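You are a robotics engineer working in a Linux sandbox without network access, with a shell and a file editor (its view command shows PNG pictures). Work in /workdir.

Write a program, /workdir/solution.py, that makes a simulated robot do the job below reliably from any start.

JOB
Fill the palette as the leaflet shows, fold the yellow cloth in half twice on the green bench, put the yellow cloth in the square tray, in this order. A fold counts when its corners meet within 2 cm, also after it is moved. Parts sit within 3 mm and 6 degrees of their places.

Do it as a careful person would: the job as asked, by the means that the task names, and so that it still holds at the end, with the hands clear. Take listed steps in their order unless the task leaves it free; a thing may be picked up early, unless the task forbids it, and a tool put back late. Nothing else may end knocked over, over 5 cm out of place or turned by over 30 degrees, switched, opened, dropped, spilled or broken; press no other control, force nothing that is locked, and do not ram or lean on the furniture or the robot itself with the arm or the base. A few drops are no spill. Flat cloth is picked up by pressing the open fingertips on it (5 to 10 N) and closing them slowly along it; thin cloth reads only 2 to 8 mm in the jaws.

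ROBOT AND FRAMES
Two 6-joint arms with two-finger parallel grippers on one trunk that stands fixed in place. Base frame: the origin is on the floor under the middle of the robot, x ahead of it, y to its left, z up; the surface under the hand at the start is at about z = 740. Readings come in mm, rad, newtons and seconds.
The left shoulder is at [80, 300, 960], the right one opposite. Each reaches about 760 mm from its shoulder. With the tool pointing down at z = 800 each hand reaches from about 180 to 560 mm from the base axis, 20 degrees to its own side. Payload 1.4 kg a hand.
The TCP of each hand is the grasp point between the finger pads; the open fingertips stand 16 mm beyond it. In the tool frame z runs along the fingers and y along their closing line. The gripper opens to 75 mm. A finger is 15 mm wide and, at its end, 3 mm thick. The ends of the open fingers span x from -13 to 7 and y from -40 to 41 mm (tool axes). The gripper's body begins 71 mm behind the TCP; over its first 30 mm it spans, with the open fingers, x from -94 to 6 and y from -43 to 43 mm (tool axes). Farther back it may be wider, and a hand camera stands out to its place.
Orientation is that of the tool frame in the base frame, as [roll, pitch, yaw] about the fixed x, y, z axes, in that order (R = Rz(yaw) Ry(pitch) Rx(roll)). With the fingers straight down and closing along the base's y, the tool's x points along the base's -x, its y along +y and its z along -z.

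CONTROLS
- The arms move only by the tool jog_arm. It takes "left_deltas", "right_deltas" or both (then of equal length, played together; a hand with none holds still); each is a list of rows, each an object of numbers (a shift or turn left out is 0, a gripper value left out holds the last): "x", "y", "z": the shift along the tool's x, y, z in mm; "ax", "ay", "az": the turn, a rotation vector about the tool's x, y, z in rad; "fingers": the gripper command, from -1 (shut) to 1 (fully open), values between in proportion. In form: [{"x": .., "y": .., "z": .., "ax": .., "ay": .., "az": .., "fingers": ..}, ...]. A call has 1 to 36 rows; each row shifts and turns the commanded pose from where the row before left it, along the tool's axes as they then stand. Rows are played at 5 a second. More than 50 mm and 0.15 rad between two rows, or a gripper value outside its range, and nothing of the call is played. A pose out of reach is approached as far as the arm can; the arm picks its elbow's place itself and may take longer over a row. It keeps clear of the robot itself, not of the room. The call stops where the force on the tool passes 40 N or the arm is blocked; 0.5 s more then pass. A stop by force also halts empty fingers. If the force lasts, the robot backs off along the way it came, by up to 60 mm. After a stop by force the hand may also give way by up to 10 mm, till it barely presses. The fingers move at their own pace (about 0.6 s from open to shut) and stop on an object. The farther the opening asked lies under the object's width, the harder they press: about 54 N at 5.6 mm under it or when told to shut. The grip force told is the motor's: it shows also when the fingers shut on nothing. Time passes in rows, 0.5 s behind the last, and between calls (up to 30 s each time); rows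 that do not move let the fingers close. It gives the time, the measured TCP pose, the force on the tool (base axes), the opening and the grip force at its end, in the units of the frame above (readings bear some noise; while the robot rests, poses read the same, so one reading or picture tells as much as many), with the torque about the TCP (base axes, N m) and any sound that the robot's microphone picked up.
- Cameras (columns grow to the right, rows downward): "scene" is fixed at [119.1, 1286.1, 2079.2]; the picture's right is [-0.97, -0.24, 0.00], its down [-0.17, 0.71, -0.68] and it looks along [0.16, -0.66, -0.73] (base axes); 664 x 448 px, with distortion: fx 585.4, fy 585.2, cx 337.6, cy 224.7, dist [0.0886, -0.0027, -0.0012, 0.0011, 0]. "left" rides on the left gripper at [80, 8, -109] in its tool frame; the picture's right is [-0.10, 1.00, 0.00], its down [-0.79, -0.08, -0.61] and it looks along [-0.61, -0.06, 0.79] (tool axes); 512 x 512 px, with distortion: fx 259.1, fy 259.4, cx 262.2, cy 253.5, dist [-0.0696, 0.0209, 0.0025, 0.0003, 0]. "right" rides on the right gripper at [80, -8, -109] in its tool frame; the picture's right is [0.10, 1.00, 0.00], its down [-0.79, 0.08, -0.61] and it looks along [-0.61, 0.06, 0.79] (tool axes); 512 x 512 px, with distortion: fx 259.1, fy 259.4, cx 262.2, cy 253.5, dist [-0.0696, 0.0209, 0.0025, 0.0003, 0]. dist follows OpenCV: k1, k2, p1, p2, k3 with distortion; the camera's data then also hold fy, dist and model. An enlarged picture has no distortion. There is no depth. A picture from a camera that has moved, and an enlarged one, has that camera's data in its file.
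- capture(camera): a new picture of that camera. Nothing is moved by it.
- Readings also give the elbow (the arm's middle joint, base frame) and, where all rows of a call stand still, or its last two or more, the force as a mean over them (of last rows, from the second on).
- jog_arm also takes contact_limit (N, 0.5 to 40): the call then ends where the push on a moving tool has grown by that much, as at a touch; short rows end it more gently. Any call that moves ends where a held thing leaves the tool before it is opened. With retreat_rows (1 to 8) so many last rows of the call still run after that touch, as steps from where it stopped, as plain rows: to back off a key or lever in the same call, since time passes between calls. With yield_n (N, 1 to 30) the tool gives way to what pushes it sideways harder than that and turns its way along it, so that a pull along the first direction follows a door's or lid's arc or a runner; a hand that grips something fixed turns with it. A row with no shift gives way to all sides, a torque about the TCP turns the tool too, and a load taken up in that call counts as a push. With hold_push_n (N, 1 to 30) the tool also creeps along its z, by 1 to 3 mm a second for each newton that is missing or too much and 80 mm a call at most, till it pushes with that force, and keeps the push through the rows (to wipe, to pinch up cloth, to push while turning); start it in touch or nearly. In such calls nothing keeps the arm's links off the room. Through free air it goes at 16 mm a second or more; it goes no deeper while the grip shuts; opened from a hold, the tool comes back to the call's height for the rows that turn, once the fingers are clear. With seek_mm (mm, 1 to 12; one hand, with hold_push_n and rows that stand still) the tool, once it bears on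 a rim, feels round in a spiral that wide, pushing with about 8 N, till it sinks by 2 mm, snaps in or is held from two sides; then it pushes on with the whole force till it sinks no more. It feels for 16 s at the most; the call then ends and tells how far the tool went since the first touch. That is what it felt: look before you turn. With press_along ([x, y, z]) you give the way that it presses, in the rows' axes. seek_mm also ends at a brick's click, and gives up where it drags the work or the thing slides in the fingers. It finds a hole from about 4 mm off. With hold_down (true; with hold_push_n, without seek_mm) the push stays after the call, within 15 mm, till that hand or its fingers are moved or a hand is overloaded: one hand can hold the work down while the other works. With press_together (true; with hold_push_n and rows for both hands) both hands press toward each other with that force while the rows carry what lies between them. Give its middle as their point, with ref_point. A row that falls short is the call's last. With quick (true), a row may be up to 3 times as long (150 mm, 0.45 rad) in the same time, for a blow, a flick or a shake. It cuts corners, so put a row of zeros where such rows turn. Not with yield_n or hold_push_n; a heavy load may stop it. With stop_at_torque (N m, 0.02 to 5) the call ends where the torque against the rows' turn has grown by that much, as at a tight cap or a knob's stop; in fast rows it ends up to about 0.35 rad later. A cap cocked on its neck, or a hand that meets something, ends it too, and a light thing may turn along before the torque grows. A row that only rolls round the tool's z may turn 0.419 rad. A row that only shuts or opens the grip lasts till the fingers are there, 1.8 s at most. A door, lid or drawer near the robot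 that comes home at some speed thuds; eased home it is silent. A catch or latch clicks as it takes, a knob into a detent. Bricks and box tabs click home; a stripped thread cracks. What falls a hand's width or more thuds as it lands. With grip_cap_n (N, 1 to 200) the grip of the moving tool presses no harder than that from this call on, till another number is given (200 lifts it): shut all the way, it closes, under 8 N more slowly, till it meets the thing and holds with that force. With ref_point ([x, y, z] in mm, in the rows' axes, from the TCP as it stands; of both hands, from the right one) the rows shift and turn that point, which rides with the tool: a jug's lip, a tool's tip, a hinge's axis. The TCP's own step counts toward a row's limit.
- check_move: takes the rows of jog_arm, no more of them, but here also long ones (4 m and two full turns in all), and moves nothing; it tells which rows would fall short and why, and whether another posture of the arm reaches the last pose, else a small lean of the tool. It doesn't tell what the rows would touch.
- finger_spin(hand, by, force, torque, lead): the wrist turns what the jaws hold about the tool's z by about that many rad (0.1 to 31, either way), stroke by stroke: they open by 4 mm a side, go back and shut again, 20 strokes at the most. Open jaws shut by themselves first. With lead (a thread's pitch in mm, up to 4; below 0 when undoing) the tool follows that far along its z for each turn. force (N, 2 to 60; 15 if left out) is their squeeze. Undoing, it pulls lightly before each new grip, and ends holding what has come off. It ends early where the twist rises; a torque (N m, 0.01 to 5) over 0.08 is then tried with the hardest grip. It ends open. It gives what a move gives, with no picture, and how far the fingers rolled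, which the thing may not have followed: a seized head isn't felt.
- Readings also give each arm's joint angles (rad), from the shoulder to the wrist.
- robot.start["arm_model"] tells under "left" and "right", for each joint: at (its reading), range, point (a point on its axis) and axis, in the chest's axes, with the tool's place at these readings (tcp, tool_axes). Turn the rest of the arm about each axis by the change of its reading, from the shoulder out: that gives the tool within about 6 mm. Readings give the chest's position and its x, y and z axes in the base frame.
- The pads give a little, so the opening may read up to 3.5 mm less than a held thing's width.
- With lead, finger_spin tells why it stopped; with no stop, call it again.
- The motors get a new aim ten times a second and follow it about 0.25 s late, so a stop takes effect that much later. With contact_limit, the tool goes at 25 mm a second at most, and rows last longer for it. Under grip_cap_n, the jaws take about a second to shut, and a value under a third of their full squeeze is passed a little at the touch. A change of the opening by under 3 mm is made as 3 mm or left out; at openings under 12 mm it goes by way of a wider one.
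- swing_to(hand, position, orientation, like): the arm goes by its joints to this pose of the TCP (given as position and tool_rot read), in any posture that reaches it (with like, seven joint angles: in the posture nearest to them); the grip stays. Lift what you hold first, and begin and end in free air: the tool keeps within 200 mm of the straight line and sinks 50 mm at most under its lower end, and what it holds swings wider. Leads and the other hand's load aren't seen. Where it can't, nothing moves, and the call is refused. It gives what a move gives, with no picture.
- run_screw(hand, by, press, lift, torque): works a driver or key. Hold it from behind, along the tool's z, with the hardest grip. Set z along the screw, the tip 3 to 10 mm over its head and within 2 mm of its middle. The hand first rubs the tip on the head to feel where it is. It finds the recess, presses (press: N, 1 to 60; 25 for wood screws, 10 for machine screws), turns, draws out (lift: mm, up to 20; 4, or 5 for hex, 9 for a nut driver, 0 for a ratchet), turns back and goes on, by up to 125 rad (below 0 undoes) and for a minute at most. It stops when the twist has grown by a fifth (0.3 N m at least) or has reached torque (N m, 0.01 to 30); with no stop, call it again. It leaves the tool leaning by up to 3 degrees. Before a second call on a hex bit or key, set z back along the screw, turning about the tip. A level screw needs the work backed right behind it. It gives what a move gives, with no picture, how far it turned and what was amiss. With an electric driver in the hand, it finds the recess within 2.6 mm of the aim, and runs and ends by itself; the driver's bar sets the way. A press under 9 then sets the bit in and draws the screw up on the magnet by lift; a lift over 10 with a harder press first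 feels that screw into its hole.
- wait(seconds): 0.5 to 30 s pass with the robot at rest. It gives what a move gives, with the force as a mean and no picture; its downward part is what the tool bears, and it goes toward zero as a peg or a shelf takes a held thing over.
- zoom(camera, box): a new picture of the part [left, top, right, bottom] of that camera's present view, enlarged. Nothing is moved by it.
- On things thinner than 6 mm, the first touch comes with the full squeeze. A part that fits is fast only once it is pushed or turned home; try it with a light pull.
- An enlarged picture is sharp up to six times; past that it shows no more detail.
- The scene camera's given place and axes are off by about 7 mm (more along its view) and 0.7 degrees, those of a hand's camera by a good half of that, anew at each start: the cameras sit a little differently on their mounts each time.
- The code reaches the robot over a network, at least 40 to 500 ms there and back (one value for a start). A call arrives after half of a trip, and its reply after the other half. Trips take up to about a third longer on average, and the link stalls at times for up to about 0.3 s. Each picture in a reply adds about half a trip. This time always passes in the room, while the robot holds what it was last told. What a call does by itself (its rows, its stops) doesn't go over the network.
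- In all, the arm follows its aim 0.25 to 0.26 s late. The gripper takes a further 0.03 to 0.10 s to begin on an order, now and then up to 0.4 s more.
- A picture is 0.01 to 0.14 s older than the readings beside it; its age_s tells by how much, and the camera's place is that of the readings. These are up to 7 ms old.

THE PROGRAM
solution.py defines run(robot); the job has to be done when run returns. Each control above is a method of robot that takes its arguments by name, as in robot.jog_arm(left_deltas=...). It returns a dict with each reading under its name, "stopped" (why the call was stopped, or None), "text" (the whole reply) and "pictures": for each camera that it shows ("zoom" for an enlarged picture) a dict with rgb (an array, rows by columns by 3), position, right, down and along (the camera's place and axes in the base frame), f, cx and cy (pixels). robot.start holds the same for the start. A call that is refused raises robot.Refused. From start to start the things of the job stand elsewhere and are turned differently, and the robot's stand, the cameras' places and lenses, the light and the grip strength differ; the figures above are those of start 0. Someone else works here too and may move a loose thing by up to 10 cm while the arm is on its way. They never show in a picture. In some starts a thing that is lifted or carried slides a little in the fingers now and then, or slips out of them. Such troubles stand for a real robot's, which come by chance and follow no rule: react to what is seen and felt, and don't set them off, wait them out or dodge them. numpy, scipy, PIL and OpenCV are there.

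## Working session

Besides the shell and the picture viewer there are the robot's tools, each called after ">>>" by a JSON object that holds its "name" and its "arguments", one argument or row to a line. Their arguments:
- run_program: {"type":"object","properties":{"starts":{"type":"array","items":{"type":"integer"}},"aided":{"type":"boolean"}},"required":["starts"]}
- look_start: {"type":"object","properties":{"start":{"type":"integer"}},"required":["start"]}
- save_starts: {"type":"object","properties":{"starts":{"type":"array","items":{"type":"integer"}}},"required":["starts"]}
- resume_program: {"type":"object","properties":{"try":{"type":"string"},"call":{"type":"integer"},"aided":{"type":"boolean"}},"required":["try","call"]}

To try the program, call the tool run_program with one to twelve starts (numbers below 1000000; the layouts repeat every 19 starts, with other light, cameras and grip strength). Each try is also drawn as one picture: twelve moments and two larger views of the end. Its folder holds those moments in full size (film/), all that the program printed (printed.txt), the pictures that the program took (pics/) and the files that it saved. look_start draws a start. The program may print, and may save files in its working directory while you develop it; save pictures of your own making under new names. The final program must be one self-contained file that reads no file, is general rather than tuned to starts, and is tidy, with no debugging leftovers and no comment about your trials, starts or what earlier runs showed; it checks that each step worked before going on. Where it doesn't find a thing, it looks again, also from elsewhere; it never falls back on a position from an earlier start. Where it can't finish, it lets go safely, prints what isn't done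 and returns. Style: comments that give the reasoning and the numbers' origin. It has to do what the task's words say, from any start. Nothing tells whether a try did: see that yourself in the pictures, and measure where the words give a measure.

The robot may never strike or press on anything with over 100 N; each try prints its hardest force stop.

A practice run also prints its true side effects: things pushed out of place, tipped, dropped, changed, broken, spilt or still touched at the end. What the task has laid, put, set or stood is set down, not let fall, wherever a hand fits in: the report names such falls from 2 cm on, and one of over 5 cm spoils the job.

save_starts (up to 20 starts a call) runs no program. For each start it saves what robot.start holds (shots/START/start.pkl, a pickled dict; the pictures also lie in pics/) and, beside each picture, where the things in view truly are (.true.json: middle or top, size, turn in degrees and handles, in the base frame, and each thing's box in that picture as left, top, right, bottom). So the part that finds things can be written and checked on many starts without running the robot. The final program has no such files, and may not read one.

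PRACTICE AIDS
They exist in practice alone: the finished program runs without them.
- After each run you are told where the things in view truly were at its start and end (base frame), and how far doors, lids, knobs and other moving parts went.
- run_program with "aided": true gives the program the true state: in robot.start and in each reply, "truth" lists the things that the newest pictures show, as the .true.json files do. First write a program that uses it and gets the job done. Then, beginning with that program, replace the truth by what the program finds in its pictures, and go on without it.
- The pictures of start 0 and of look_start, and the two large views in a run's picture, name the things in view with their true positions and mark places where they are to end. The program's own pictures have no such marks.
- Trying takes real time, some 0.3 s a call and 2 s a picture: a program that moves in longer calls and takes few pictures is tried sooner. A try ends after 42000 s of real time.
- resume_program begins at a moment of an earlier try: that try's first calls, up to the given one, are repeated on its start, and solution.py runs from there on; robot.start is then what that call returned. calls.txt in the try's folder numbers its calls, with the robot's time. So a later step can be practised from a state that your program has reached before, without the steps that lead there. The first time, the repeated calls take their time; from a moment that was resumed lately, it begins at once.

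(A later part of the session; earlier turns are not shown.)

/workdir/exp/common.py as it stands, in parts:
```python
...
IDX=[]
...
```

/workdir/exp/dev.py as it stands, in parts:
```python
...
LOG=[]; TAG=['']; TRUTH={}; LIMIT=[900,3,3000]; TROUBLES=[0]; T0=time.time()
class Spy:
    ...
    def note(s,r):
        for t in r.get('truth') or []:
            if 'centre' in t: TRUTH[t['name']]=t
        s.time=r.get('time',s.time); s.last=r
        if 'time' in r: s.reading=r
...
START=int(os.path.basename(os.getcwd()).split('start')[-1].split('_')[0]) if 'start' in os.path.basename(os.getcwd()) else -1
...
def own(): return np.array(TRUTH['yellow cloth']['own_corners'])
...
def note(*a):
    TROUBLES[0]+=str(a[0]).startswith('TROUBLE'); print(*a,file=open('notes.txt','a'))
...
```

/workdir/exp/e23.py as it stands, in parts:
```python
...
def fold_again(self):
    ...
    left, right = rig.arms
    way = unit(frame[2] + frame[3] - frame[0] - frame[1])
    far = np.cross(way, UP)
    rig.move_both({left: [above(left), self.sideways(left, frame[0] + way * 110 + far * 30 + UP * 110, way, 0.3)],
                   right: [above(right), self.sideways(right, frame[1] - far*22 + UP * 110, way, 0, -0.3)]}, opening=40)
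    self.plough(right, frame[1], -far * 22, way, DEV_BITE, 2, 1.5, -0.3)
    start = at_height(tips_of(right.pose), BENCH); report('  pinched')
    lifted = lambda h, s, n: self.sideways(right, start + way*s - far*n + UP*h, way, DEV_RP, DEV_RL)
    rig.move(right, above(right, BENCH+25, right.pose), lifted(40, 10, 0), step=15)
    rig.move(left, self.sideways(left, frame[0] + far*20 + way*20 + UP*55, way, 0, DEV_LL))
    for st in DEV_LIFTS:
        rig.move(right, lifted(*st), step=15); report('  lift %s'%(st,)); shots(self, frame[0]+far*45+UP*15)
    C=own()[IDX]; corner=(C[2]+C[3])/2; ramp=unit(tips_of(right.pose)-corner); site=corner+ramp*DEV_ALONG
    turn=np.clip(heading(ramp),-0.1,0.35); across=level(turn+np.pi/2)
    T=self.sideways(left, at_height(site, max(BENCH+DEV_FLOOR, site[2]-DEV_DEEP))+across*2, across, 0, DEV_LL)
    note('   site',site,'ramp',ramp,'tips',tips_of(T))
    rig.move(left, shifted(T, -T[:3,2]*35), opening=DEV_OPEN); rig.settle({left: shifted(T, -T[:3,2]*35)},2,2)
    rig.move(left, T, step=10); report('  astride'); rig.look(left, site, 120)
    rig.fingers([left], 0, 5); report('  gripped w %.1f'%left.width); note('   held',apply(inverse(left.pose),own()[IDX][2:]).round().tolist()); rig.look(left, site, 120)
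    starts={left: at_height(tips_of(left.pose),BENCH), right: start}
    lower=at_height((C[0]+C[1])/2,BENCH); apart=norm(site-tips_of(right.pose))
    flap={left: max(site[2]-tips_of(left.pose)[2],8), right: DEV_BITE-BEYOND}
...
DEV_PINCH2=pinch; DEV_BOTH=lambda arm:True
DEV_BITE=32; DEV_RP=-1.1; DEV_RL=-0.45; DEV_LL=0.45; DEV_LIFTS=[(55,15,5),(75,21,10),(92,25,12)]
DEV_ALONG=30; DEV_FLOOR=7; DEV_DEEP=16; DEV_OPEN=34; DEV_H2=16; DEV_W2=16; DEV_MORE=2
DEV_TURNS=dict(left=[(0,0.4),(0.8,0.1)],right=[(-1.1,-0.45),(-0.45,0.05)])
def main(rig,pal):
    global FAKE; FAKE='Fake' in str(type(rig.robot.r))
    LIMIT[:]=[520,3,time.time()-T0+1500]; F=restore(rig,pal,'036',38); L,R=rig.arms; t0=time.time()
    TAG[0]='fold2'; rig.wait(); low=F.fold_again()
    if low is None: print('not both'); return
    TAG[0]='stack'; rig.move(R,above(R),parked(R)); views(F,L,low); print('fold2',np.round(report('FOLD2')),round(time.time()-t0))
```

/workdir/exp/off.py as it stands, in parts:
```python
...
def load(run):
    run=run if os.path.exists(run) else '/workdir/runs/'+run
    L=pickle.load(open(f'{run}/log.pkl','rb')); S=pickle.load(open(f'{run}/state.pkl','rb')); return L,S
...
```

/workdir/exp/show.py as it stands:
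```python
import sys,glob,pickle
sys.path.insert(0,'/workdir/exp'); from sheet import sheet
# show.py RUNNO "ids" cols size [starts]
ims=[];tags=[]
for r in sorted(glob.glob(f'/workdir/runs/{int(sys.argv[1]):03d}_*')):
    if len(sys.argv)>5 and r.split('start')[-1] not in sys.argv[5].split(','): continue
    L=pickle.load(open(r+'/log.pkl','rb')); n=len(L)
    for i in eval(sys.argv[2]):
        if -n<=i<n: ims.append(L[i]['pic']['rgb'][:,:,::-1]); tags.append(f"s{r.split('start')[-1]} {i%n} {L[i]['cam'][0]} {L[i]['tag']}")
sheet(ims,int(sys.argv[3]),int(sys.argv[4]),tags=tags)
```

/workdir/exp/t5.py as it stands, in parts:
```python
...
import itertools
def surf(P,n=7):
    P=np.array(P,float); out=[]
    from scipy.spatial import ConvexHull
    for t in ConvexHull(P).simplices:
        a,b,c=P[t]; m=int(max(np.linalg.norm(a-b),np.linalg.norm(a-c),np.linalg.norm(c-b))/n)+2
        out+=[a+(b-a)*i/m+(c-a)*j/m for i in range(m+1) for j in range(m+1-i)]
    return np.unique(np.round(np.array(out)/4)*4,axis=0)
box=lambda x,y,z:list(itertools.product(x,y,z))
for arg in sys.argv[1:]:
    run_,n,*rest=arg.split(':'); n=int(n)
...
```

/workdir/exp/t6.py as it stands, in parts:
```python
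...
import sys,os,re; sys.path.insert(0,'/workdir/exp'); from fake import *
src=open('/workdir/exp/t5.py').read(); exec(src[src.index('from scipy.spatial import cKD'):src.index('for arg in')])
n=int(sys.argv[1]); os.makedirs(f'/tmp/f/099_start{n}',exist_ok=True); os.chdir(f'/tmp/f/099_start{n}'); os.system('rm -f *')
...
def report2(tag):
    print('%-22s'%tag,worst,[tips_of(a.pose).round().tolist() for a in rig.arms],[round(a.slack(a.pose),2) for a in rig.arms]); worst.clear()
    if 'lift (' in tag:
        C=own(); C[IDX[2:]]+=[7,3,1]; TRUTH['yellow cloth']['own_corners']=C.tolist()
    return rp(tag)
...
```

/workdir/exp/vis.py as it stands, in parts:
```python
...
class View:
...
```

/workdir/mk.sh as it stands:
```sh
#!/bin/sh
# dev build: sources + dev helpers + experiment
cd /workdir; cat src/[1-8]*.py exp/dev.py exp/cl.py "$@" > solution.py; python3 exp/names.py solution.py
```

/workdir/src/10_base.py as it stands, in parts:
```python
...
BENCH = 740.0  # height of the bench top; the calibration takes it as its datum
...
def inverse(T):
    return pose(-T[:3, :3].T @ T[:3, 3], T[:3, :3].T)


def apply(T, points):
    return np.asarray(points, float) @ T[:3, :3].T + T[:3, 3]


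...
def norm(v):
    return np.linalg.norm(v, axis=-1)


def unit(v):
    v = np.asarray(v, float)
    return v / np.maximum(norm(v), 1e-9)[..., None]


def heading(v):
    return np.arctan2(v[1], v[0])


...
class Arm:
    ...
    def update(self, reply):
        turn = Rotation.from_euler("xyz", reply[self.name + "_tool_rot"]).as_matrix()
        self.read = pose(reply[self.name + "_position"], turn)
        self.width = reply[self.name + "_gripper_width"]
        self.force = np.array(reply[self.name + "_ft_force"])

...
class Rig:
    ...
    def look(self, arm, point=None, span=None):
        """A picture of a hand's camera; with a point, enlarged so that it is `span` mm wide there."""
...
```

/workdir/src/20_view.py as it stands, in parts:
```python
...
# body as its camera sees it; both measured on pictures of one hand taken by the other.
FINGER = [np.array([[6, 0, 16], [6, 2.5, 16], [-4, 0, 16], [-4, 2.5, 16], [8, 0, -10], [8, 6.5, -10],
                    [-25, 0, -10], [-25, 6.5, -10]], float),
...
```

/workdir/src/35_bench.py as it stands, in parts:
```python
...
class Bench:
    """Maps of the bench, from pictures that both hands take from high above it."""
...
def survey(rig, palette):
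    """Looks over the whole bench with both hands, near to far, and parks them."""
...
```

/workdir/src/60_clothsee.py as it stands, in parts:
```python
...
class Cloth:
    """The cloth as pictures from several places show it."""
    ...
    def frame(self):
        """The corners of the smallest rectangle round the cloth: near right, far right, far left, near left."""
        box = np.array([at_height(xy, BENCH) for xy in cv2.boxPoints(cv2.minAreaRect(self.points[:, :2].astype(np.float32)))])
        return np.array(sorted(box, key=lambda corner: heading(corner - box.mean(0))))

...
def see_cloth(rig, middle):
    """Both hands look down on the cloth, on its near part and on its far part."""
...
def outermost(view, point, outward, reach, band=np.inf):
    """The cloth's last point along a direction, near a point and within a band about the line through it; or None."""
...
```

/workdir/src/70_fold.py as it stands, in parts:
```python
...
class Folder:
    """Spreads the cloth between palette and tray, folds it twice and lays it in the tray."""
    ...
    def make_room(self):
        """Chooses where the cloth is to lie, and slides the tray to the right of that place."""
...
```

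>>> {"name": "run_program", "arguments": {
  "starts": [0,2,6,9,19,25],
  "aided": true
}}

```text
start 0: the program ran to its end; ended at 114 s after 1349 calls; force stops 0; side effects: none; picture: runs/038_start0/film.png
truly, at the start (base frame, mm): china palette middle [254.0, 324.0, 748.0], turned -87.0 degrees; yellow paint pan middle [501.0, 333.0, 749.0], turned 176.0 degrees; orange paint pan middle [309.0, 170.0, 749.0], turned 100.0 degrees; red paint pan middle [450.0, 298.0, 758.0], turned 0.0 degrees; purple paint pan middle [443.0, 368.0, 758.0], turned 105.0 degrees; blue paint pan middle [463.0, 200.0, 755.0], turned -171.0 degrees; green paint pan middle [395.0, 299.0, 758.0], turned 86.0 degrees; brown paint pan middle [467.0, 443.0, 758.0], turned 19.0 degrees; black paint pan middle [366.0, 158.0, 749.0], turned -22.0 degrees; yellow cloth middle [393.0, 13.0, 759.0], its own corners [[321.0, 6.0, 741.0], [405.0, -57.0, 741.0], [456.0, -59.0, 741.0], [457.0, 156.0, 741.0]], 27% lying open; green bench top [550.0, 250.0, 740.0], turned -90.0 degrees; square tray top [305.0, -291.0, 745.0], turned -82.0 degrees; pan board middle [415.0, 330.0, 744.0], turned -90.0 degrees; square tray middle [305.0, -291.0, 755.0], turned -82.0 degrees
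truly, at the end (base frame, mm): china palette middle [254.0, 324.0, 748.0], turned -87.0 degrees; yellow paint pan middle [501.0, 333.0, 749.0], turned 176.0 degrees; orange paint pan middle [309.0, 170.0, 749.0], turned 100.0 degrees; red paint pan middle [450.0, 298.0, 758.0], turned 0.0 degrees; purple paint pan middle [443.0, 368.0, 758.0], turned 105.0 degrees; blue paint pan middle [463.0, 200.0, 755.0], turned -171.0 degrees; green paint pan middle [395.0, 299.0, 758.0], turned 86.0 degrees; brown paint pan middle [467.0, 443.0, 758.0], turned 19.0 degrees; black paint pan middle [366.0, 158.0, 749.0], turned -22.0 degrees; yellow cloth middle [393.0, 13.0, 759.0], its own corners [[321.0, 6.0, 741.0], [405.0, -57.0, 741.0], [456.0, -59.0, 741.0], [457.0, 156.0, 741.0]], 27% lying open; green bench top [550.0, 250.0, 740.0], turned -90.0 degrees; square tray top [305.0, -291.0, 745.0], turned -82.0 degrees; square tray middle [305.0, -291.0, 755.0], turned -82.0 degrees; pan board middle [415.0, 330.0, 744.0], turned -90.0 degrees
1346
real 204 4.1

start 2: the program ran to its end; ended at 177 s after 869 calls; force stops 0; side effects: none; picture: runs/038_start2/film.png
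truly, at the start (base frame, mm): china palette middle [308.0, 375.0, 748.0], turned -95.0 degrees; yellow paint pan middle [577.0, 383.0, 749.0], turned 132.0 degrees; orange paint pan middle [397.0, 215.0, 749.0], turned -163.0 degrees; red paint pan middle [500.0, 348.0, 758.0], turned 0.0 degrees; purple paint pan middle [479.0, 419.0, 758.0], turned -91.0 degrees; blue paint pan middle [472.0, 226.0, 749.0], turned -121.0 degrees; green paint pan middle [441.0, 356.0, 758.0], turned 65.0 degrees; brown paint pan middle [548.0, 498.0, 754.0], turned 169.0 degrees; black paint pan middle [314.0, 205.0, 749.0], turned 27.0 degrees; yellow cloth middle [431.0, 45.0, 760.0], its own corners [[369.0, 46.0, 741.0], [443.0, -25.0, 741.0], [477.0, -25.0, 741.0], [461.0, 190.0, 741.0]], 28% lying open; green bench top [600.0, 300.0, 740.0], turned -90.0 degrees; square tray top [325.0, -214.0, 745.0], turned -85.0 degrees; square tray middle [325.0, -214.0, 755.0], turned -85.0 degrees; pan board middle [465.0, 380.0, 744.0], turned -90.0 degrees
truly, at the end (base frame, mm): china palette middle [308.0, 375.0, 748.0], turned -95.0 degrees; yellow paint pan middle [577.0, 383.0, 749.0], turned 132.0 degrees; orange paint pan middle [397.0, 215.0, 749.0], turned -163.0 degrees; blue paint pan middle [472.0, 226.0, 749.0], turned -121.0 degrees; green paint pan middle [441.0, 356.0, 758.0], turned 65.0 degrees; brown paint pan middle [548.0, 498.0, 754.0], turned 169.0 degrees; black paint pan middle [314.0, 205.0, 749.0], turned 27.0 degrees; yellow cloth middle [431.0, 45.0, 760.0], its own corners [[369.0, 46.0, 741.0], [443.0, -25.0, 741.0], [477.0, -25.0, 741.0], [461.0, 190.0, 741.0]], 28% lying open; square tray top [325.0, -214.0, 745.0], turned -85.0 degrees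; square tray middle [325.0, -214.0, 755.0], turned -85.0 degrees; painted wood block middle [470.0, -300.0, 563.0], turned -90.0 degrees; pan board middle [465.0, 380.0, 744.0], turned -90.0 degrees
866
real 205 6.2

start 6: the program ran to its end; ended at 189 s after 800 calls; force stops 0; side effects: none; picture: runs/038_start6/film.png
truly, at the start (base frame, mm): china palette middle [308.0, 319.0, 748.0], turned -83.0 degrees; yellow paint pan middle [583.0, 380.0, 749.0], turned 164.0 degrees; orange paint pan middle [419.0, 216.0, 749.0], turned -5.0 degrees; red paint pan middle [509.0, 373.0, 758.0], turned 118.0 degrees; purple paint pan middle [517.0, 426.0, 758.0], turned -71.0 degrees; blue paint pan middle [560.0, 216.0, 749.0], turned -49.0 degrees; green paint pan middle [430.0, 411.0, 758.0], turned 0.0 degrees; brown paint pan middle [503.0, 499.0, 758.0], turned 125.0 degrees; black paint pan middle [433.0, 314.0, 758.0], turned 170.0 degrees; yellow cloth middle [404.0, 81.0, 760.0], its own corners [[336.0, 107.0, 741.0], [390.0, 15.0, 741.0], [444.0, -7.0, 741.0], [530.0, 174.0, 741.0]], 25% lying open; green bench top [600.0, 300.0, 740.0], turned -90.0 degrees; square tray top [339.0, -134.0, 745.0], turned -94.0 degrees; square tray middle [339.0, -134.0, 755.0], turned -94.0 degrees; pan board middle [465.0, 380.0, 744.0], turned -90.0 degrees
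truly, at the end (base frame, mm): china palette middle [308.0, 319.0, 748.0], turned -83.0 degrees; yellow paint pan middle [583.0, 380.0, 749.0], turned 164.0 degrees; orange paint pan middle [419.0, 216.0, 749.0], turned -5.0 degrees; red paint pan middle [509.0, 373.0, 758.0], turned 118.0 degrees; purple paint pan middle [517.0, 426.0, 758.0], turned -71.0 degrees; blue paint pan middle [560.0, 216.0, 749.0], turned -49.0 degrees; green paint pan middle [430.0, 411.0, 758.0], turned 0.0 degrees; brown paint pan middle [503.0, 499.0, 758.0], turned 125.0 degrees; black paint pan middle [433.0, 314.0, 758.0], turned 170.0 degrees; yellow cloth middle [404.0, 81.0, 760.0], its own corners [[336.0, 107.0, 741.0], [390.0, 15.0, 741.0], [444.0, -7.0, 741.0], [530.0, 174.0, 741.0]], 25% lying open; green bench top [600.0, 300.0, 740.0], turned -90.0 degrees; square tray top [339.0, -134.0, 745.0], turned -94.0 degrees; square tray middle [339.0, -134.0, 755.0], turned -94.0 degrees; pan board middle [465.0, 380.0, 744.0], turned -90.0 degrees
797
real 205 6.3

start 9: the program ran to its end; ended at 154 s after 1033 calls; force stops 0; side effects: none; picture: runs/038_start9/film.png
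truly, at the start (base frame, mm): china palette middle [354.0, 339.0, 748.0], turned -90.0 degrees; yellow paint pan middle [645.0, 393.0, 749.0], turned -19.0 degrees; orange paint pan middle [433.0, 200.0, 749.0], turned -57.0 degrees; red paint pan middle [541.0, 381.0, 758.0], turned -19.0 degrees; purple paint pan middle [480.0, 474.0, 758.0], turned -90.0 degrees; blue paint pan middle [550.0, 285.0, 758.0], turned -90.0 degrees; green paint pan middle [502.0, 204.0, 749.0], turned -137.0 degrees; brown paint pan middle [569.0, 480.0, 758.0], turned -53.0 degrees; black paint pan middle [480.0, 348.0, 758.0], turned -90.0 degrees; yellow cloth middle [432.0, 95.0, 759.0], its own corners [[364.0, 108.0, 741.0], [425.0, 18.0, 741.0], [474.0, 13.0, 741.0], [548.0, 186.0, 743.0]], 24% lying open; green bench top [650.0, 300.0, 740.0], turned -90.0 degrees; square tray top [395.0, -236.0, 745.0], turned -99.0 degrees; pan board middle [515.0, 380.0, 744.0], turned -90.0 degrees; square tray middle [395.0, -236.0, 755.0], turned -99.0 degrees
truly, at the end (base frame, mm): china palette middle [354.0, 339.0, 748.0], turned -90.0 degrees; yellow paint pan middle [645.0, 393.0, 749.0], turned -19.0 degrees; orange paint pan middle [433.0, 200.0, 749.0], turned -57.0 degrees; red paint pan middle [541.0, 381.0, 758.0], turned -19.0 degrees; purple paint pan middle [480.0, 474.0, 758.0], turned -90.0 degrees; blue paint pan middle [550.0, 285.0, 758.0], turned -90.0 degrees; green paint pan middle [502.0, 204.0, 749.0], turned -137.0 degrees; brown paint pan middle [569.0, 480.0, 758.0], turned -53.0 degrees; black paint pan middle [480.0, 348.0, 758.0], turned -90.0 degrees; yellow cloth middle [432.0, 95.0, 759.0], its own corners [[364.0, 108.0, 741.0], [425.0,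 18.0, 741.0], [474.0, 13.0, 741.0], [548.0, 186.0, 743.0]], 24% lying open; green bench top [650.0, 300.0, 740.0], turned -90.0 degrees; square tray top [395.0, -236.0, 745.0], turned -99.0 degrees; square tray middle [395.0, -236.0, 755.0], turned -99.0 degrees; pan board middle [515.0, 380.0, 744.0], turned -90.0 degrees
1030
real 203 4.2

start 19: the program ran to its end; ended at 218 s after 518 calls; force stops 0; side effects: none; picture: runs/038_start19/film.png
truly, at the start (base frame, mm): china palette middle [254.0, 324.0, 748.0], turned -87.0 degrees; yellow paint pan middle [501.0, 333.0, 749.0], turned 176.0 degrees; orange paint pan middle [309.0, 170.0, 749.0], turned 100.0 degrees; red paint pan middle [450.0, 298.0, 758.0], turned 0.0 degrees; purple paint pan middle [443.0, 368.0, 758.0], turned 105.0 degrees; blue paint pan middle [463.0, 200.0, 755.0], turned -171.0 degrees; green paint pan middle [395.0, 299.0, 758.0], turned 86.0 degrees; brown paint pan middle [467.0, 443.0, 758.0], turned 19.0 degrees; black paint pan middle [366.0, 158.0, 749.0], turned -22.0 degrees; yellow cloth middle [393.0, 13.0, 759.0], its own corners [[321.0, 6.0, 741.0], [405.0, -57.0, 741.0], [456.0, -59.0, 741.0], [457.0, 156.0, 741.0]], 27% lying open; green bench top [550.0, 250.0, 740.0], turned -90.0 degrees; square tray top [305.0, -291.0, 745.0], turned -82.0 degrees; pan board middle [415.0, 330.0, 744.0], turned -90.0 degrees; square tray middle [305.0, -291.0, 755.0], turned -82.0 degrees
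truly, at the end (base frame, mm): china palette middle [254.0, 324.0, 748.0], turned -87.0 degrees; yellow paint pan middle [501.0, 333.0, 749.0], turned 176.0 degrees; orange paint pan middle [309.0, 170.0, 749.0], turned 100.0 degrees; red paint pan middle [450.0, 298.0, 758.0], turned 0.0 degrees; purple paint pan middle [443.0, 368.0, 758.0], turned 105.0 degrees; blue paint pan middle [463.0, 200.0, 755.0], turned -171.0 degrees; green paint pan middle [395.0, 299.0, 758.0], turned 86.0 degrees; brown paint pan middle [467.0, 443.0, 758.0], turned 19.0 degrees; black paint pan middle [366.0, 158.0, 749.0], turned -22.0 degrees; yellow cloth middle [393.0, 13.0, 759.0], its own corners [[321.0, 6.0, 741.0], [405.0, -57.0, 741.0], [456.0, -59.0, 741.0], [457.0, 156.0, 741.0]], 27% lying open; green bench top [550.0, 250.0, 740.0], turned -90.0 degrees; square tray top [305.0, -291.0, 745.0], turned -82.0 degrees; square tray middle [305.0, -291.0, 755.0], turned -82.0 degrees; pan board middle [415.0, 330.0, 744.0], turned -90.0 degrees
515
real 204 5.2

start 25: the program ran to its end; ended at 117 s after 1347 calls; force stops 0; side effects: none; picture: runs/038_start25/film.png
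truly, at the start (base frame, mm): china palette middle [308.0, 319.0, 748.0], turned -83.0 degrees; yellow paint pan middle [583.0, 380.0, 749.0], turned 164.0 degrees; orange paint pan middle [419.0, 216.0, 749.0], turned -5.0 degrees; red paint pan middle [509.0, 373.0, 758.0], turned 118.0 degrees; purple paint pan middle [517.0, 426.0, 758.0], turned -71.0 degrees; blue paint pan middle [560.0, 216.0, 749.0], turned -49.0 degrees; green paint pan middle [430.0, 411.0, 758.0], turned 0.0 degrees; brown paint pan middle [503.0, 499.0, 758.0], turned 125.0 degrees; black paint pan middle [433.0, 314.0, 758.0], turned 170.0 degrees; yellow cloth middle [404.0, 81.0, 760.0], its own corners [[336.0, 107.0, 741.0], [390.0, 15.0, 741.0], [444.0, -7.0, 741.0], [530.0, 174.0, 741.0]], 25% lying open; green bench top [600.0, 300.0, 740.0], turned -90.0 degrees; square tray top [339.0, -134.0, 745.0], turned -94.0 degrees; square tray middle [339.0, -134.0, 755.0], turned -94.0 degrees; pan board middle [465.0, 380.0, 744.0], turned -90.0 degrees
truly, at the end (base frame, mm): china palette middle [308.0, 319.0, 748.0], turned -83.0 degrees; yellow paint pan middle [583.0, 380.0, 749.0], turned 164.0 degrees; orange paint pan middle [419.0, 216.0, 749.0], turned -5.0 degrees; red paint pan middle [509.0, 373.0, 758.0], turned 118.0 degrees; purple paint pan middle [517.0, 426.0, 758.0], turned -71.0 degrees; blue paint pan middle [560.0, 216.0, 749.0], turned -49.0 degrees; green paint pan middle [430.0, 411.0, 758.0], turned 0.0 degrees; brown paint pan middle [503.0, 499.0, 758.0], turned 125.0 degrees; black paint pan middle [433.0, 314.0, 758.0], turned 170.0 degrees; yellow cloth middle [404.0, 81.0, 760.0], its own corners [[336.0, 107.0, 741.0], [390.0, 15.0, 741.0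], [444.0, -7.0, 741.0], [530.0, 174.0, 741.0]], 25% lying open; green bench top [600.0, 300.0, 740.0], turned -90.0 degrees; square tray top [339.0, -134.0, 745.0], turned -94.0 degrees; square tray middle [339.0, -134.0, 755.0], turned -94.0 degrees; pan board middle [465.0, 380.0, 744.0], turned -90.0 degrees
1344
real 204 4.3
```

```bash
cd /workdir; cat > exp/an38.py <<'EOF'
import pickle,glob,re,collections,numpy as np
P=[]
for r in sorted(glob.glob('/workdir/runs/038_*')): P+=pickle.load(open(r+'/state.pkl','rb'))['probes']
print(len(P)); c=collections.Counter(re.sub(r'[-\d.]+','#',p['txt'])[:330] for p in P)
for k,v in c.most_common(8): print(v,repr(k))
EOF
python3 exp/an38.py
```

```text
5898
4753 'every row is in reach'
998 'left hand would fall short: row # (row #: the arm would meet the other arm; short by # mm and # rad; another posture of the arm reaches the last pose)'
70 "left hand would fall short: row # (row #: the arm would meet the robot's body; short by # mm and # rad; another posture of the arm reaches the last pose)"
28 "left hand would fall short: row #, #, # (row #: the arm would meet the robot's body; short by # mm and # rad; no clear posture reaches the last pose from here; it does with the tool turned by [#, #, #] rad about the base axes)"
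17 'left hand would fall short: row # (row #: the arm would meet the other arm; short by # mm and # rad; another posture of the arm reaches the last pose)\nright hand would fall short: row #, # (row #: the arm would meet the other arm; short by # mm and # rad; another posture of the arm reaches the last pose)'
16 "left hand would fall short: row # (row #: the arm would meet the robot's body; short by # mm and # rad; no clear posture reaches the last pose from here; it does with the tool turned by [#, #, #] rad about the base axes)"
5 'left hand would fall short: row # (row #: the arm would meet the other arm; short by # mm and # rad; another posture of the arm reaches the last pose)\nright hand would fall short: row # (row #: the arm would meet the other arm; short by # mm and # rad; another posture of the arm reaches the last pose)'
4 "left hand would fall short: row #, #, # (row #: the arm would meet the robot's body; short by # mm and # rad; another posture of the arm reaches the last pose)"
```

```bash
cd /workdir; cat >> exp/an38.py <<'EOF'
G={}; exec(open('/workdir/src/10_base.py').read()+open('/workdir/src/20_view.py').read(),G); globals().update({k:v for k,v in G.items() if k not in 'GPc'})
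Q=[p for p in P if p['txt'].startswith('every') or (p['txt'].count('other arm')==1 and 'row 3 (' in p['txt'])]
y=np.array([not p['txt'].startswith('every') for p in Q]); print(len(Q),y.mean())
X=np.array([np.r_[p['d'],p['pl'],p['pr']] for p in Q]); names='dx dy dz lyaw llean lpitch ryaw rlean rpitch'.split()
for i,n in enumerate(names):
    e=np.quantile(X[:,i],np.linspace(0,1,7)); print(n,' '.join('%.2f:%.2f'%((a+b)/2,y[(X[:,i]>=a)&(X[:,i]<=b)].mean()) for a,b in zip(e,e[1:])))
from scipy.spatial import cKDTree
import itertools
src=open('/workdir/exp/t5.py').read(); exec(src[src.index('def surf'):src.index('for arg in')])
FINGER=None; exec([l for l in open('/workdir/src/20_view.py').read().split('\n\n') if 'FINGER =' in l][0]) if 0 else None; FINGER=G['FINGER']
BODY=np.vstack([surf(box((-94,10),(-43,43),(-68,-101)),10),surf(box((-95,10),(-52,52),(-101,-170)),10),surf(box((10,100),(-30,30),(-92,-135)),10),surf(box((-95,5),(-45,45),(-170,-280)),10)]); FP=np.vstack([surf(f,10) for f in FINGER])
H=lambda w:np.vstack([BODY]+[(FP+[0,w/2,0])*[1,s,1] for s in (-1,1)]); HL,HR=H(30),H(0); tr=cKDTree(HL); out=[]
for p in Q[::3]:
    pts=apply(inverse(p['L'])@p['R'],HR); d,i=tr.query(pts,distance_upper_bound=80); j=d.argmin(); out.append(np.r_[min(d[j],80),HL[min(i[j],len(HL)-1)],HR[j]])
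out=np.array(out); yy=y[::3]
for a in range(0,80,5): m=(out[:,0]>=a)&(out[:,0]<a+5); print(a,m.sum(),round(yy[m].mean(),2) if m.any() else None)
print(out[yy&(out[:,0]>25)].round()[:25])
EOF
python3 exp/an38.py | tail -55
```

```text
5898
4753 'every row is in reach'
998 'left hand would fall short: row # (row #: the arm would meet the other arm; short by # mm and # rad; another posture of the arm reaches the last pose)'
70 "left hand would fall short: row # (row #: the arm would meet the robot's body; short by # mm and # rad; another posture of the arm reaches the last pose)"
28 "left hand would fall short: row #, #, # (row #: the arm would meet the robot's body; short by # mm and # rad; no clear posture reaches the last pose from here; it does with the tool turned by [#, #, #] rad about the base axes)"
17 'left hand would fall short: row # (row #: the arm would meet the other arm; short by # mm and # rad; another posture of the arm reaches the last pose)\nright hand would fall short: row #, # (row #: the arm would meet the other arm; short by # mm and # rad; another posture of the arm reaches the last pose)'
16 "left hand would fall short: row # (row #: the arm would meet the robot's body; short by # mm and # rad; no clear posture reaches the last pose from here; it does with the tool turned by [#, #, #] rad about the base axes)"
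5 'left hand would fall short: row # (row #: the arm would meet the other arm; short by # mm and # rad; another posture of the arm reaches the last pose)\nright hand would fall short: row # (row #: the arm would meet the other arm; short by # mm and # rad; another posture of the arm reaches the last pose)'
4 "left hand would fall short: row #, #, # (row #: the arm would meet the robot's body; short by # mm and # rad; another posture of the arm reaches the last pose)"
5752 0.17367872044506258
dx 62.24:0.19 66.75:0.19 71.43:0.20 76.34:0.17 81.63:0.16 87.21:0.15
dy 2.49:0.15 7.33:0.16 12.19:0.16 17.14:0.17 22.21:0.20 27.43:0.21
dz 42.14:0.15 46.27:0.16 50.34:0.19 54.40:0.18 58.47:0.16 62.77:0.20
lyaw -0.14:0.16 -0.03:0.14 0.10:0.16 0.23:0.18 0.37:0.18 0.52:0.22
llean 0.23:0.22 0.29:0.18 0.35:0.20 0.42:0.17 0.49:0.15 0.61:0.12
lpitch -0.13:0.37 -0.00:0.29 0.10:0.21 0.20:0.11 0.32:0.04 0.44:0.01
ryaw -0.19:0.34 0.04:0.23 0.26:0.18 0.46:0.12 0.64:0.09 0.82:0.08
rlean -0.56:0.09 -0.36:0.15 -0.25:0.17 -0.15:0.21 -0.05:0.21 0.05:0.21
rpitch -1.21:0.00 -1.03:0.02 -0.87:0.06 -0.71:0.18 -0.55:0.32 -0.39:0.46
0 774 0.38
5 159 0.06
10 188 0.01
15 156 0.0
20 154 0.0
25 125 0.01
30 123 0.0
35 86 0.0
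40 63 0.0
45 38 0.0
50 27 0.0
55 16 0.0
60 8 0.0
65 0 None
70 1 0.0
75 0 None
[[  28.  -96.  -52. -112.  100.   24.  -92.]]
```

```bash
cd /workdir
cat > exp/res.py <<'EOF'
def restore(rig,pal,run,call):
    "a Folder as it stood behind the first fold of an earlier run; looked at once, then cached"
    import re
    global survey; f=f'/workdir/cal/res_{run}_{START}_{call}.pkl'; F=Folder(rig,pal); FAKE='Fake' in str(type(rig.robot.r))
    def mk(l):
        a=getattr(rig,l['cam']); r,w=a.read,a.width; a.read=l['read']; a.width=l['width']; v=View(l['pic'],a); a.read,a.width=r,w; return v
    if not os.path.exists(f):
        start={a:a.pose for a in rig.arms}; survey(rig,pal); see_cloth(rig,np.array([365,20,BENCH])); pickle.dump(LOG[:6]+LOG[-4:],open(f,'wb')); LOG.clear()
    L=pickle.load(open(f,'rb')); TRUTH.update(L[-1]['truth']); sv=survey
    B=Bench([mk(l) for l in L[:6]],pal); survey=lambda *a:B; F.make_room(); survey=sv
    F.cloth=Cloth([mk(l) for l in L[-4:]])
    txt=open(f'/workdir/runs/{run}_start{START}/notes.txt').read(); m=re.findall(r'FOLD1 L1 (\[.*?\]) 2-1 (\[.*?\]) \| L4 (\[.*?\]) 3-4 (\[.*?\])',txt)[0]
    a,b,c,d=[np.array(eval(x),float) for x in m]; C=own(); IDX[:]=[int(norm(C-p).argmin()) for p in (a,a+b,c+d,c)]
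    return F
EOF
python3 - <<'EOF'
s=open('/workdir/exp/e23.py').read()
s=s.replace("restore(rig,pal,'036',38)","restore(rig,pal,'036',158)")
s=s.replace("DEV_RP=-1.1; DEV_RL=-0.45; DEV_LL=0.45; DEV_LIFTS=[(55,15,5),(75,21,10),(92,25,12)]","DEV_RP=-1.0; DEV_RL=-0.35; DEV_LL=0.45; DEV_LIFTS=[(58,10,10)]").replace("right=[(-1.1,-0.45)","right=[(-1.0,-0.35)")
s=s.replace("lifted(40, 10, 0)","lifted(40, 7, 4)").replace("DEV_ALONG=30; DEV_FLOOR=7; DEV_DEEP=16; DEV_OPEN=34","DEV_ALONG=34; DEV_FLOOR=8; DEV_DEEP=16; DEV_OPEN=36")
s=s.replace("turn=np.clip(heading(ramp),-0.1,0.35)","turn=np.clip(heading(ramp),-0.1,0.4)")
s=s.replace("    C=own()[IDX]; corner=(C[2]+C[3])/2;","    note('   corner seen',outermost(rig.look(left,frame[0]+far*25,150),frame[0]+far*15,-unit(way+far),50))\n    C=own()[IDX]; corner=(C[2]+C[3])/2;")
open('/workdir/exp/e23.py','w').write(s)
EOF
./mk.sh exp/common.py exp/res.py exp/e23.py | cut -c1-200; cat exp/names.py | head -20; python3 - <<'EOF'
import re
t=open('/workdir/runs/036_start25/notes.txt').read()
print(t[:600])
EOF
```

```text
UNDEFINED {'DEV_FLAP': 'fold_once', 'DEV_H': 'fold_once', 'DEV_PAT': 'fold_once', 'DEV_NEARER': 'fold_once', 'DEV_ORDER': 'fold_again', 'DEV_SLANT': 'fold_again', 'DEV_SHORT': 'fold_again'}
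import sys,dis,builtins,types
src=open(sys.argv[1]).read(); code=compile(src,'x','exec'); stored=set(dir(builtins)); used={}
def walk(c,top):
    for i in dis.get_instructions(c):
        if i.opname in('STORE_NAME','STORE_GLOBAL'): stored.add(i.argval)
        if i.opname in('LOAD_GLOBAL','LOAD_NAME'): used.setdefault(i.argval,c.co_name)
    for k in c.co_consts:
        if isinstance(k,types.CodeType): walk(k,False)
walk(code,True); bad={n:f for n,f in used.items() if n not in stored}
print('UNDEFINED',bad) if bad else print('names ok')
room [439.  30. 740.] tray [ 337. -141.  745.] -0.08 goal [ 371. -309.  745.] true [339.0, -134.0, 755.0] end -399
room [439.  30. 740.] tray [ 364. -315.  745.] 0.0 goal [ 371. -315.  745.] true [368.0, -311.0, 755.0] end -399
cleared 0
SEEN [[336, 107, 741], [390, 15, 741], [444, -7, 741], [530, 174, 741]] d [ 58 107 157 200 205 212] 0.25 796.0
  area 0.27 True [158.7 256.8 158.7 256.8] call 55 log 16 t 59.0
     [537.3 174.3] h -8 doubt 1.2 true 7
     [351.6 137.6] h 1 doubt 1.1 true 34
     [372.3 -25.6] h 1 doubt 1.0 true 44
     [448.5 -10.2] h -6 doubt 1.1 true 5
     [428.3  -1.1] h -
```

```bash
cd /workdir; python3 - <<'EOF'
import pickle
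L=pickle.load(open('/workdir/runs/034_start9/log.pkl','rb'))
room=[l for l in L if l['tag']=='room' and l['pic']['dist'].any()]
idx=[i for i,l in enumerate(L) if l['tag']=='check1']; print(len(room),idx)
pickle.dump(room[-6:]+[L[i] for i in idx[-4:]],open('/workdir/cal/res_034_9_0.pkl','wb'))
EOF
grep FOLD1 runs/034_start9/notes.txt | cut -c1-200
sed "s/restore(rig,pal,'036',158)/restore(rig,pal,'034',0)/" exp/e23.py > /tmp/e23.py; sed -i "s/C\[IDX\[2:\]\]+=\[7,3,1\]/C[IDX[2:]]+=[10,0,1]/" exp/t6.py; ./mk.sh exp/common.py exp/res.py /tmp/e23.py >/dev/null; python3 exp/t6.py 9 | cut -c1-170;  ./mk.sh exp/common.py exp/res.py exp/e23.py > /dev/null
```

```text
12 []
FOLD1 [[274, 177, 749], [276, -119, 742], [277, -123, 741], [294, 186, 749]] d [  4  22 296 300 306 310] 0.49 758.0
IndexError('list index out of range') [('<module>', 26), ('main', 2441), ('restore', 2378)]
```

```bash
cd /workdir; python3 - <<'EOF'
import pickle,re
L=pickle.load(open('/workdir/runs/034_start9/log.pkl','rb'))
print([(i,l['tag']) for i,l in enumerate(L)][12:50])
room=[l for l in L if l['tag']=='room' and l['pic']['dist'].any()]
t=open('/workdir/runs/034_start9/notes.txt').read(); k=t.index('FOLD1'); n=int(re.findall(r'area.*log (\d+)',t[:k])[-1]); print(n)
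pickle.dump(room[-6:]+L[n-4:n],open('/workdir/cal/res_034_9_0.pkl','wb'))
open('/workdir/runs/034_start9/notes.txt','a').write('FOLD1 L1 [294, 186, 749] 2-1 [-20, -9, 0] | L4 [277, -123, 741] 3-4 [-1, 4, 1]\n')
EOF
./mk.sh exp/common.py exp/res.py /tmp/e23.py >/dev/null; python3 exp/t6.py 9 | cut -c1-170;  ./mk.sh exp/common.py exp/res.py exp/e23.py > /dev/null
```

```text
[(12, 'round0'), (13, 'round0'), (14, 'round0'), (15, 'round0'), (16, 'round0'), (17, 'round0'), (18, 'round1'), (19, 'round1'), (20, 'round1'), (21, 'round1'), (22, 'round1'), (23, 'round1'), (24, 'fold1'), (25, 'fold1'), (26, 'fold1'), (27, 'fold1'), (28, 'fold1'), (29, 'fold1'), (30, 'fold1'), (31, 'fold1'), (32, 'fold1'), (33, 'fold1'), (34, 'fold2'), (35, 'fold2'), (36, 'fold2'), (37, 'fold2'), (38, 'fold2'), (39, 'stack'), (40, 'stack'), (41, 'square'), (42, 'square'), (43, 'square'), (44, 'square')]
34
  pinched              {'wrist': 229, 'x': 300, 'gap': 48} [[307.0, -25.0, 850.0], [417.0, -106.0, 755.0]] [np.float64(0.41), np.float64(0.2)]
  lift (58, 10, 10)    {'gap': 34, 'wrist': 268, 'x': 162} [[298.0, -115.0, 795.0], [407.0, -96.0, 798.0]] [np.float64(0.3), np.float64(0.21)]
  astride              {'gap': 33, 'wrist': 272, 'x': 154} [[316.0, -113.0, 748.0], [407.0, -96.0, 798.0]] [np.float64(0.27), np.float64(0.21)]
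  gripped w 4.0        {'gap': 32, 'wrist': 268, 'x': 158} [[316.0, -113.0, 748.0], [407.0, -96.0, 798.0]] [np.float64(0.27), np.float64(0.21)]
  up                   {'gap': 39, 'wrist': 268, 'x': 167} [[320.0, -72.0, 802.0], [418.0, -89.0, 802.0]] [np.float64(0.43), np.float64(0.28)]
  close                {'gap': 49, 'wrist': 263, 'x': 301} [[318.0, 142.0, 798.0], [416.0, 126.0, 798.0]] [np.float64(0.64), np.float64(0.17)]
  over                 {'gap': 50, 'wrist': 264, 'x': 204} [[318.0, 175.0, 756.0], [416.0, 158.0, 756.0]] [np.float64(0.63), np.float64(0.11)]
  open                 {'gap': 50, 'wrist': 264, 'x': 203} [[318.0, 175.0, 756.0], [414.0, 141.0, 800.0]] [np.float64(0.63), np.float64(0.14)]
  free                 {'gap': 67, 'wrist': 295, 'x': 203} [[318.0, 210.0, 771.0], [414.0, 141.0, 800.0]] [np.float64(0.62), np.float64(0.14)]
FOLD2                  {'wrist': 332, 'x': 207, 'gap': 99} [[276.0, 193.0, 802.0], [229.0, -519.0, 984.0]] [np.float64(0.54), np.float64(0.1)]
fold2 [  4.  22. 296. 300. 305. 309.] 1
```

>>> {"name": "resume_program", "arguments": {
  "try": "036_start25",
  "call": 158,
  "aided": true
}}

```text
start 25: the program ran to its end; ended at 260 s after 58 calls; force stops 0; side effects: quay tray was pushed out of place; quay cloth is still touched; picture: runs/039_start25/film.png
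truly, at the start (base frame, mm): china palette middle [308.0, 319.0, 748.0], turned -83.0 degrees; yellow paint pan middle [583.0, 380.0, 749.0], turned 164.0 degrees; orange paint pan middle [419.0, 216.0, 749.0], turned -5.0 degrees; red paint pan middle [509.0, 373.0, 758.0], turned 118.0 degrees; purple paint pan middle [517.0, 426.0, 758.0], turned -71.0 degrees; blue paint pan middle [560.0, 216.0, 749.0], turned -49.0 degrees; green paint pan middle [430.0, 411.0, 758.0], turned 0.0 degrees; brown paint pan middle [503.0, 499.0, 758.0], turned 125.0 degrees; black paint pan middle [433.0, 314.0, 758.0], turned 170.0 degrees; yellow cloth middle [404.0, 81.0, 760.0], its own corners [[336.0, 107.0, 741.0], [390.0, 15.0, 741.0], [444.0, -7.0, 741.0], [530.0, 174.0, 741.0]], 25% lying open; green bench top [600.0, 300.0, 740.0], turned -90.0 degrees; square tray top [339.0, -134.0, 745.0], turned -94.0 degrees; square tray middle [339.0, -134.0, 755.0], turned -94.0 degrees; pan board middle [465.0, 380.0, 744.0], turned -90.0 degrees
truly, at the end (base frame, mm): china palette middle [308.0, 319.0, 748.0], turned -83.0 degrees; yellow paint pan middle [583.0, 380.0, 749.0], turned 164.0 degrees; orange paint pan middle [419.0, 216.0, 749.0], turned -5.0 degrees; red paint pan middle [509.0, 373.0, 758.0], turned 118.0 degrees; purple paint pan middle [517.0, 426.0, 758.0], turned -71.0 degrees; blue paint pan middle [560.0, 216.0, 749.0], turned -49.0 degrees; green paint pan middle [430.0, 411.0, 758.0], turned 0.0 degrees; brown paint pan middle [503.0, 499.0, 758.0], turned 125.0 degrees; black paint pan middle [433.0, 314.0, 758.0], turned 170.0 degrees; yellow cloth middle [360.0, 10.0, 751.0], its own corners [[277.0, 151.0, 746.0], [321.0, -87.0, 787.0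], [319.0, -156.0, 742.0], [288.0, 154.0, 748.0]], 44% lying open; green bench top [600.0, 300.0, 740.0], turned -90.0 degrees; square tray middle [368.0, -311.0, 755.0], turned -90.0 degrees
not both
real 182 260.1
```

```bash
cd /workdir; cat runs/039_start25/notes.txt | cut -c1-240; python3 exp/show.py 039 "range(1,20)" 5 330 25
```

```text
room [439.  30. 740.] tray [ 364. -315.  745.] 0.0 goal [ 371. -315.  745.] true [368.0, -311.0, 755.0] end -399
  rim right corner [ 432.8 -135.   740. ] [-7.  9.  0.] rim [ 410.8 -137.1  740. ] log 0
  PLOUGH 32 slid [-7.5 15.2 -0.9] w 2.2 lean 0.3 0.02 [[5, -6, 0], [5, -9, -1], [5, -10, -2], [6, -5, 1]] held [[98, 265, 92], [97, -34, 38], [102, -38, 43], [93, 268, 90]]
  pinched L1 [291, 159, 749] 2-1 [-5, -3, 0] | L4 [299, -151, 741] 3-4 [5, 3, 4] d [6, 7] top 763.0 log 1
  lift (58, 10, 10) L1 [291, 159, 749] 2-1 [-5, -3, 0] | L4 [308, -152, 742] 3-4 [5, 4, 2] d [6, 7] top 815.0 log 1
   corner seen [ 313.9 -152.6  741.5]
   site [ 335.8 -135.6  760.5] ramp [0.7 0.4 0.5] tips [ 335.1 -133.8  748. ]
  astride L1 [291, 159, 749] 2-1 [-5, -3, 0] | L4 [310, -152, 741] 3-4 [6, 6, 8] d [6, 12] top 815.0 log 4
  gripped w 1.5 L1 [288, 154, 748] 2-1 [-11, -3, -2] | L4 [316, -157, 741] 3-4 [13, 16, 0] d [12, 21] top 815.0 log 5
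   held [[12.0, -1.0, 23.0], [29.0, -11.0, 16.0]]
  up L1 [288, 154, 748] 2-1 [-11, -3, -2] | L4 [319, -156, 742] 3-4 [2, 69, 45] d [12, 82] top 817.0 log 6
   held [[11.0, -0.0, 24.0], [33.0, -57.0, 79.0]]
```

View /workdir/v/a.png

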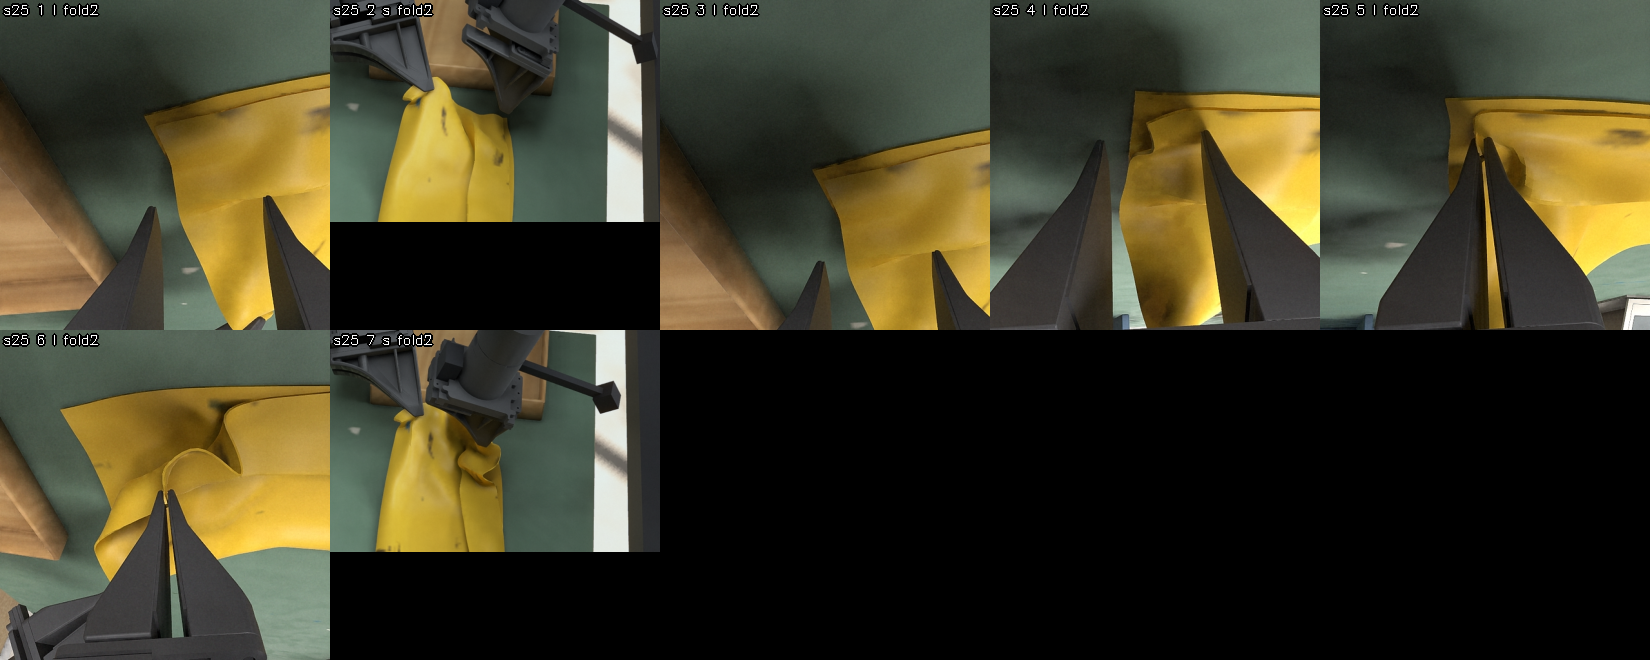

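```bash
cd /workdir; python3 exp/show.py 039 "[4,5,2]" 3 560 25; tail -12 runs/039_start25/trace.txt | cut -c1-220
```

```text
40 fold2 244.3 [324.4, -37.2, 862.9] [410.1, -116.9, 784.6] 40.0 1.9 0.7 -0.8 [[286.0, 156.0, 749.0], [311.0, -148.0, 745.0], [307.0, -152.0, 741.0], [291.0, 159.0, 749.0]]
41 fold2 245.9 [305.9, -130.6, 807.5] [409.8, -116.9, 784.3] 40.0 1.9 -0.2 -0.8 [[286.0, 156.0, 749.0], [311.0, -148.0, 745.0], [307.0, -152.0, 741.0], [291.0, 159.0, 749.0]]
42 fold2 247.1 [305.7, -130.8, 807.6] [403.7, -117.2, 819.2] 40.0 1.9 0.9 -1.0 [[286.0, 156.0, 749.0], [313.0, -148.0, 744.0], [308.0, -152.0, 742.0], [291.0, 159.0, 749.0]]
43 fold2 248.2 [305.7, -130.8, 807.6] [403.3, -116.7, 818.9] 40.0 1.9 0.1 -0.4 [[286.0, 156.0, 749.0], [313.0, -148.0, 744.0], [308.0, -152.0, 742.0], [291.0, 159.0, 749.0]]
44 fold2 249.3 [305.7, -130.8, 807.6] [403.3, -116.7, 818.9] 40.0 1.9 0.2 0.5 [[286.0, 156.0, 749.0], [313.0, -148.0, 744.0], [308.0, -152.0, 742.0], [291.0, 159.0, 749.0]]
48 fold2 251.1 [316.4, -144.7, 791.9] [403.4, -116.7, 818.9] 35.9 1.9 -0.6 0.5 [[286.0, 156.0, 749.0], [313.0, -148.0, 744.0], [308.0, -152.0, 742.0], [291.0, 159.0, 749.0]]
49 fold2 252.4 [329.5, -142.2, 764.2] [403.4, -116.5, 819.0] 35.9 1.9 2.4 -0.1 [[286.0, 156.0, 749.0], [316.0, -146.0, 749.0], [310.0, -152.0, 741.0], [291.0, 159.0, 749.0]]
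50 fold2 253.5 [329.4, -142.3, 764.4] [403.4, -116.5, 819.0] 35.9 1.9 3.0 -0.2 [[286.0, 156.0, 749.0], [316.0, -146.0, 749.0], [310.0, -152.0, 741.0], [291.0, 159.0, 749.0]]
52 fold2 255.8 [330.1, -142.2, 764.8] [403.4, -116.5, 819.0] 1.5 1.9 1.1 0.0 [[277.0, 151.0, 746.0], [329.0, -141.0, 741.0], [316.0, -157.0, 741.0], [288.0, 154.0, 748.0]]
53 fold2 256.9 [330.2, -142.2, 764.8] [403.4, -116.5, 819.0] 1.5 1.9 1.9 -0.6 [[277.0, 151.0, 746.0], [329.0, -141.0, 741.0], [316.0, -157.0, 741.0], [288.0, 154.0, 748.0]]
55 fold2 259.0 [325.0, -85.3, 809.2] [410.5, -113.7, 823.0] 1.5 1.9 0.1 -1.2 [[277.0, 151.0, 746.0], [321.0, -87.0, 787.0], [319.0, -156.0, 742.0], [288.0, 154.0, 748.0]]
56 fold2 260.1 [324.9, -85.2, 808.9] [410.3, -113.6, 822.7] 1.5 1.9 -0.2 -0.6 [[277.0, 151.0, 746.0], [321.0, -87.0, 787.0], [319.0, -156.0, 742.0], [288.0, 154.0, 748.0]]
```

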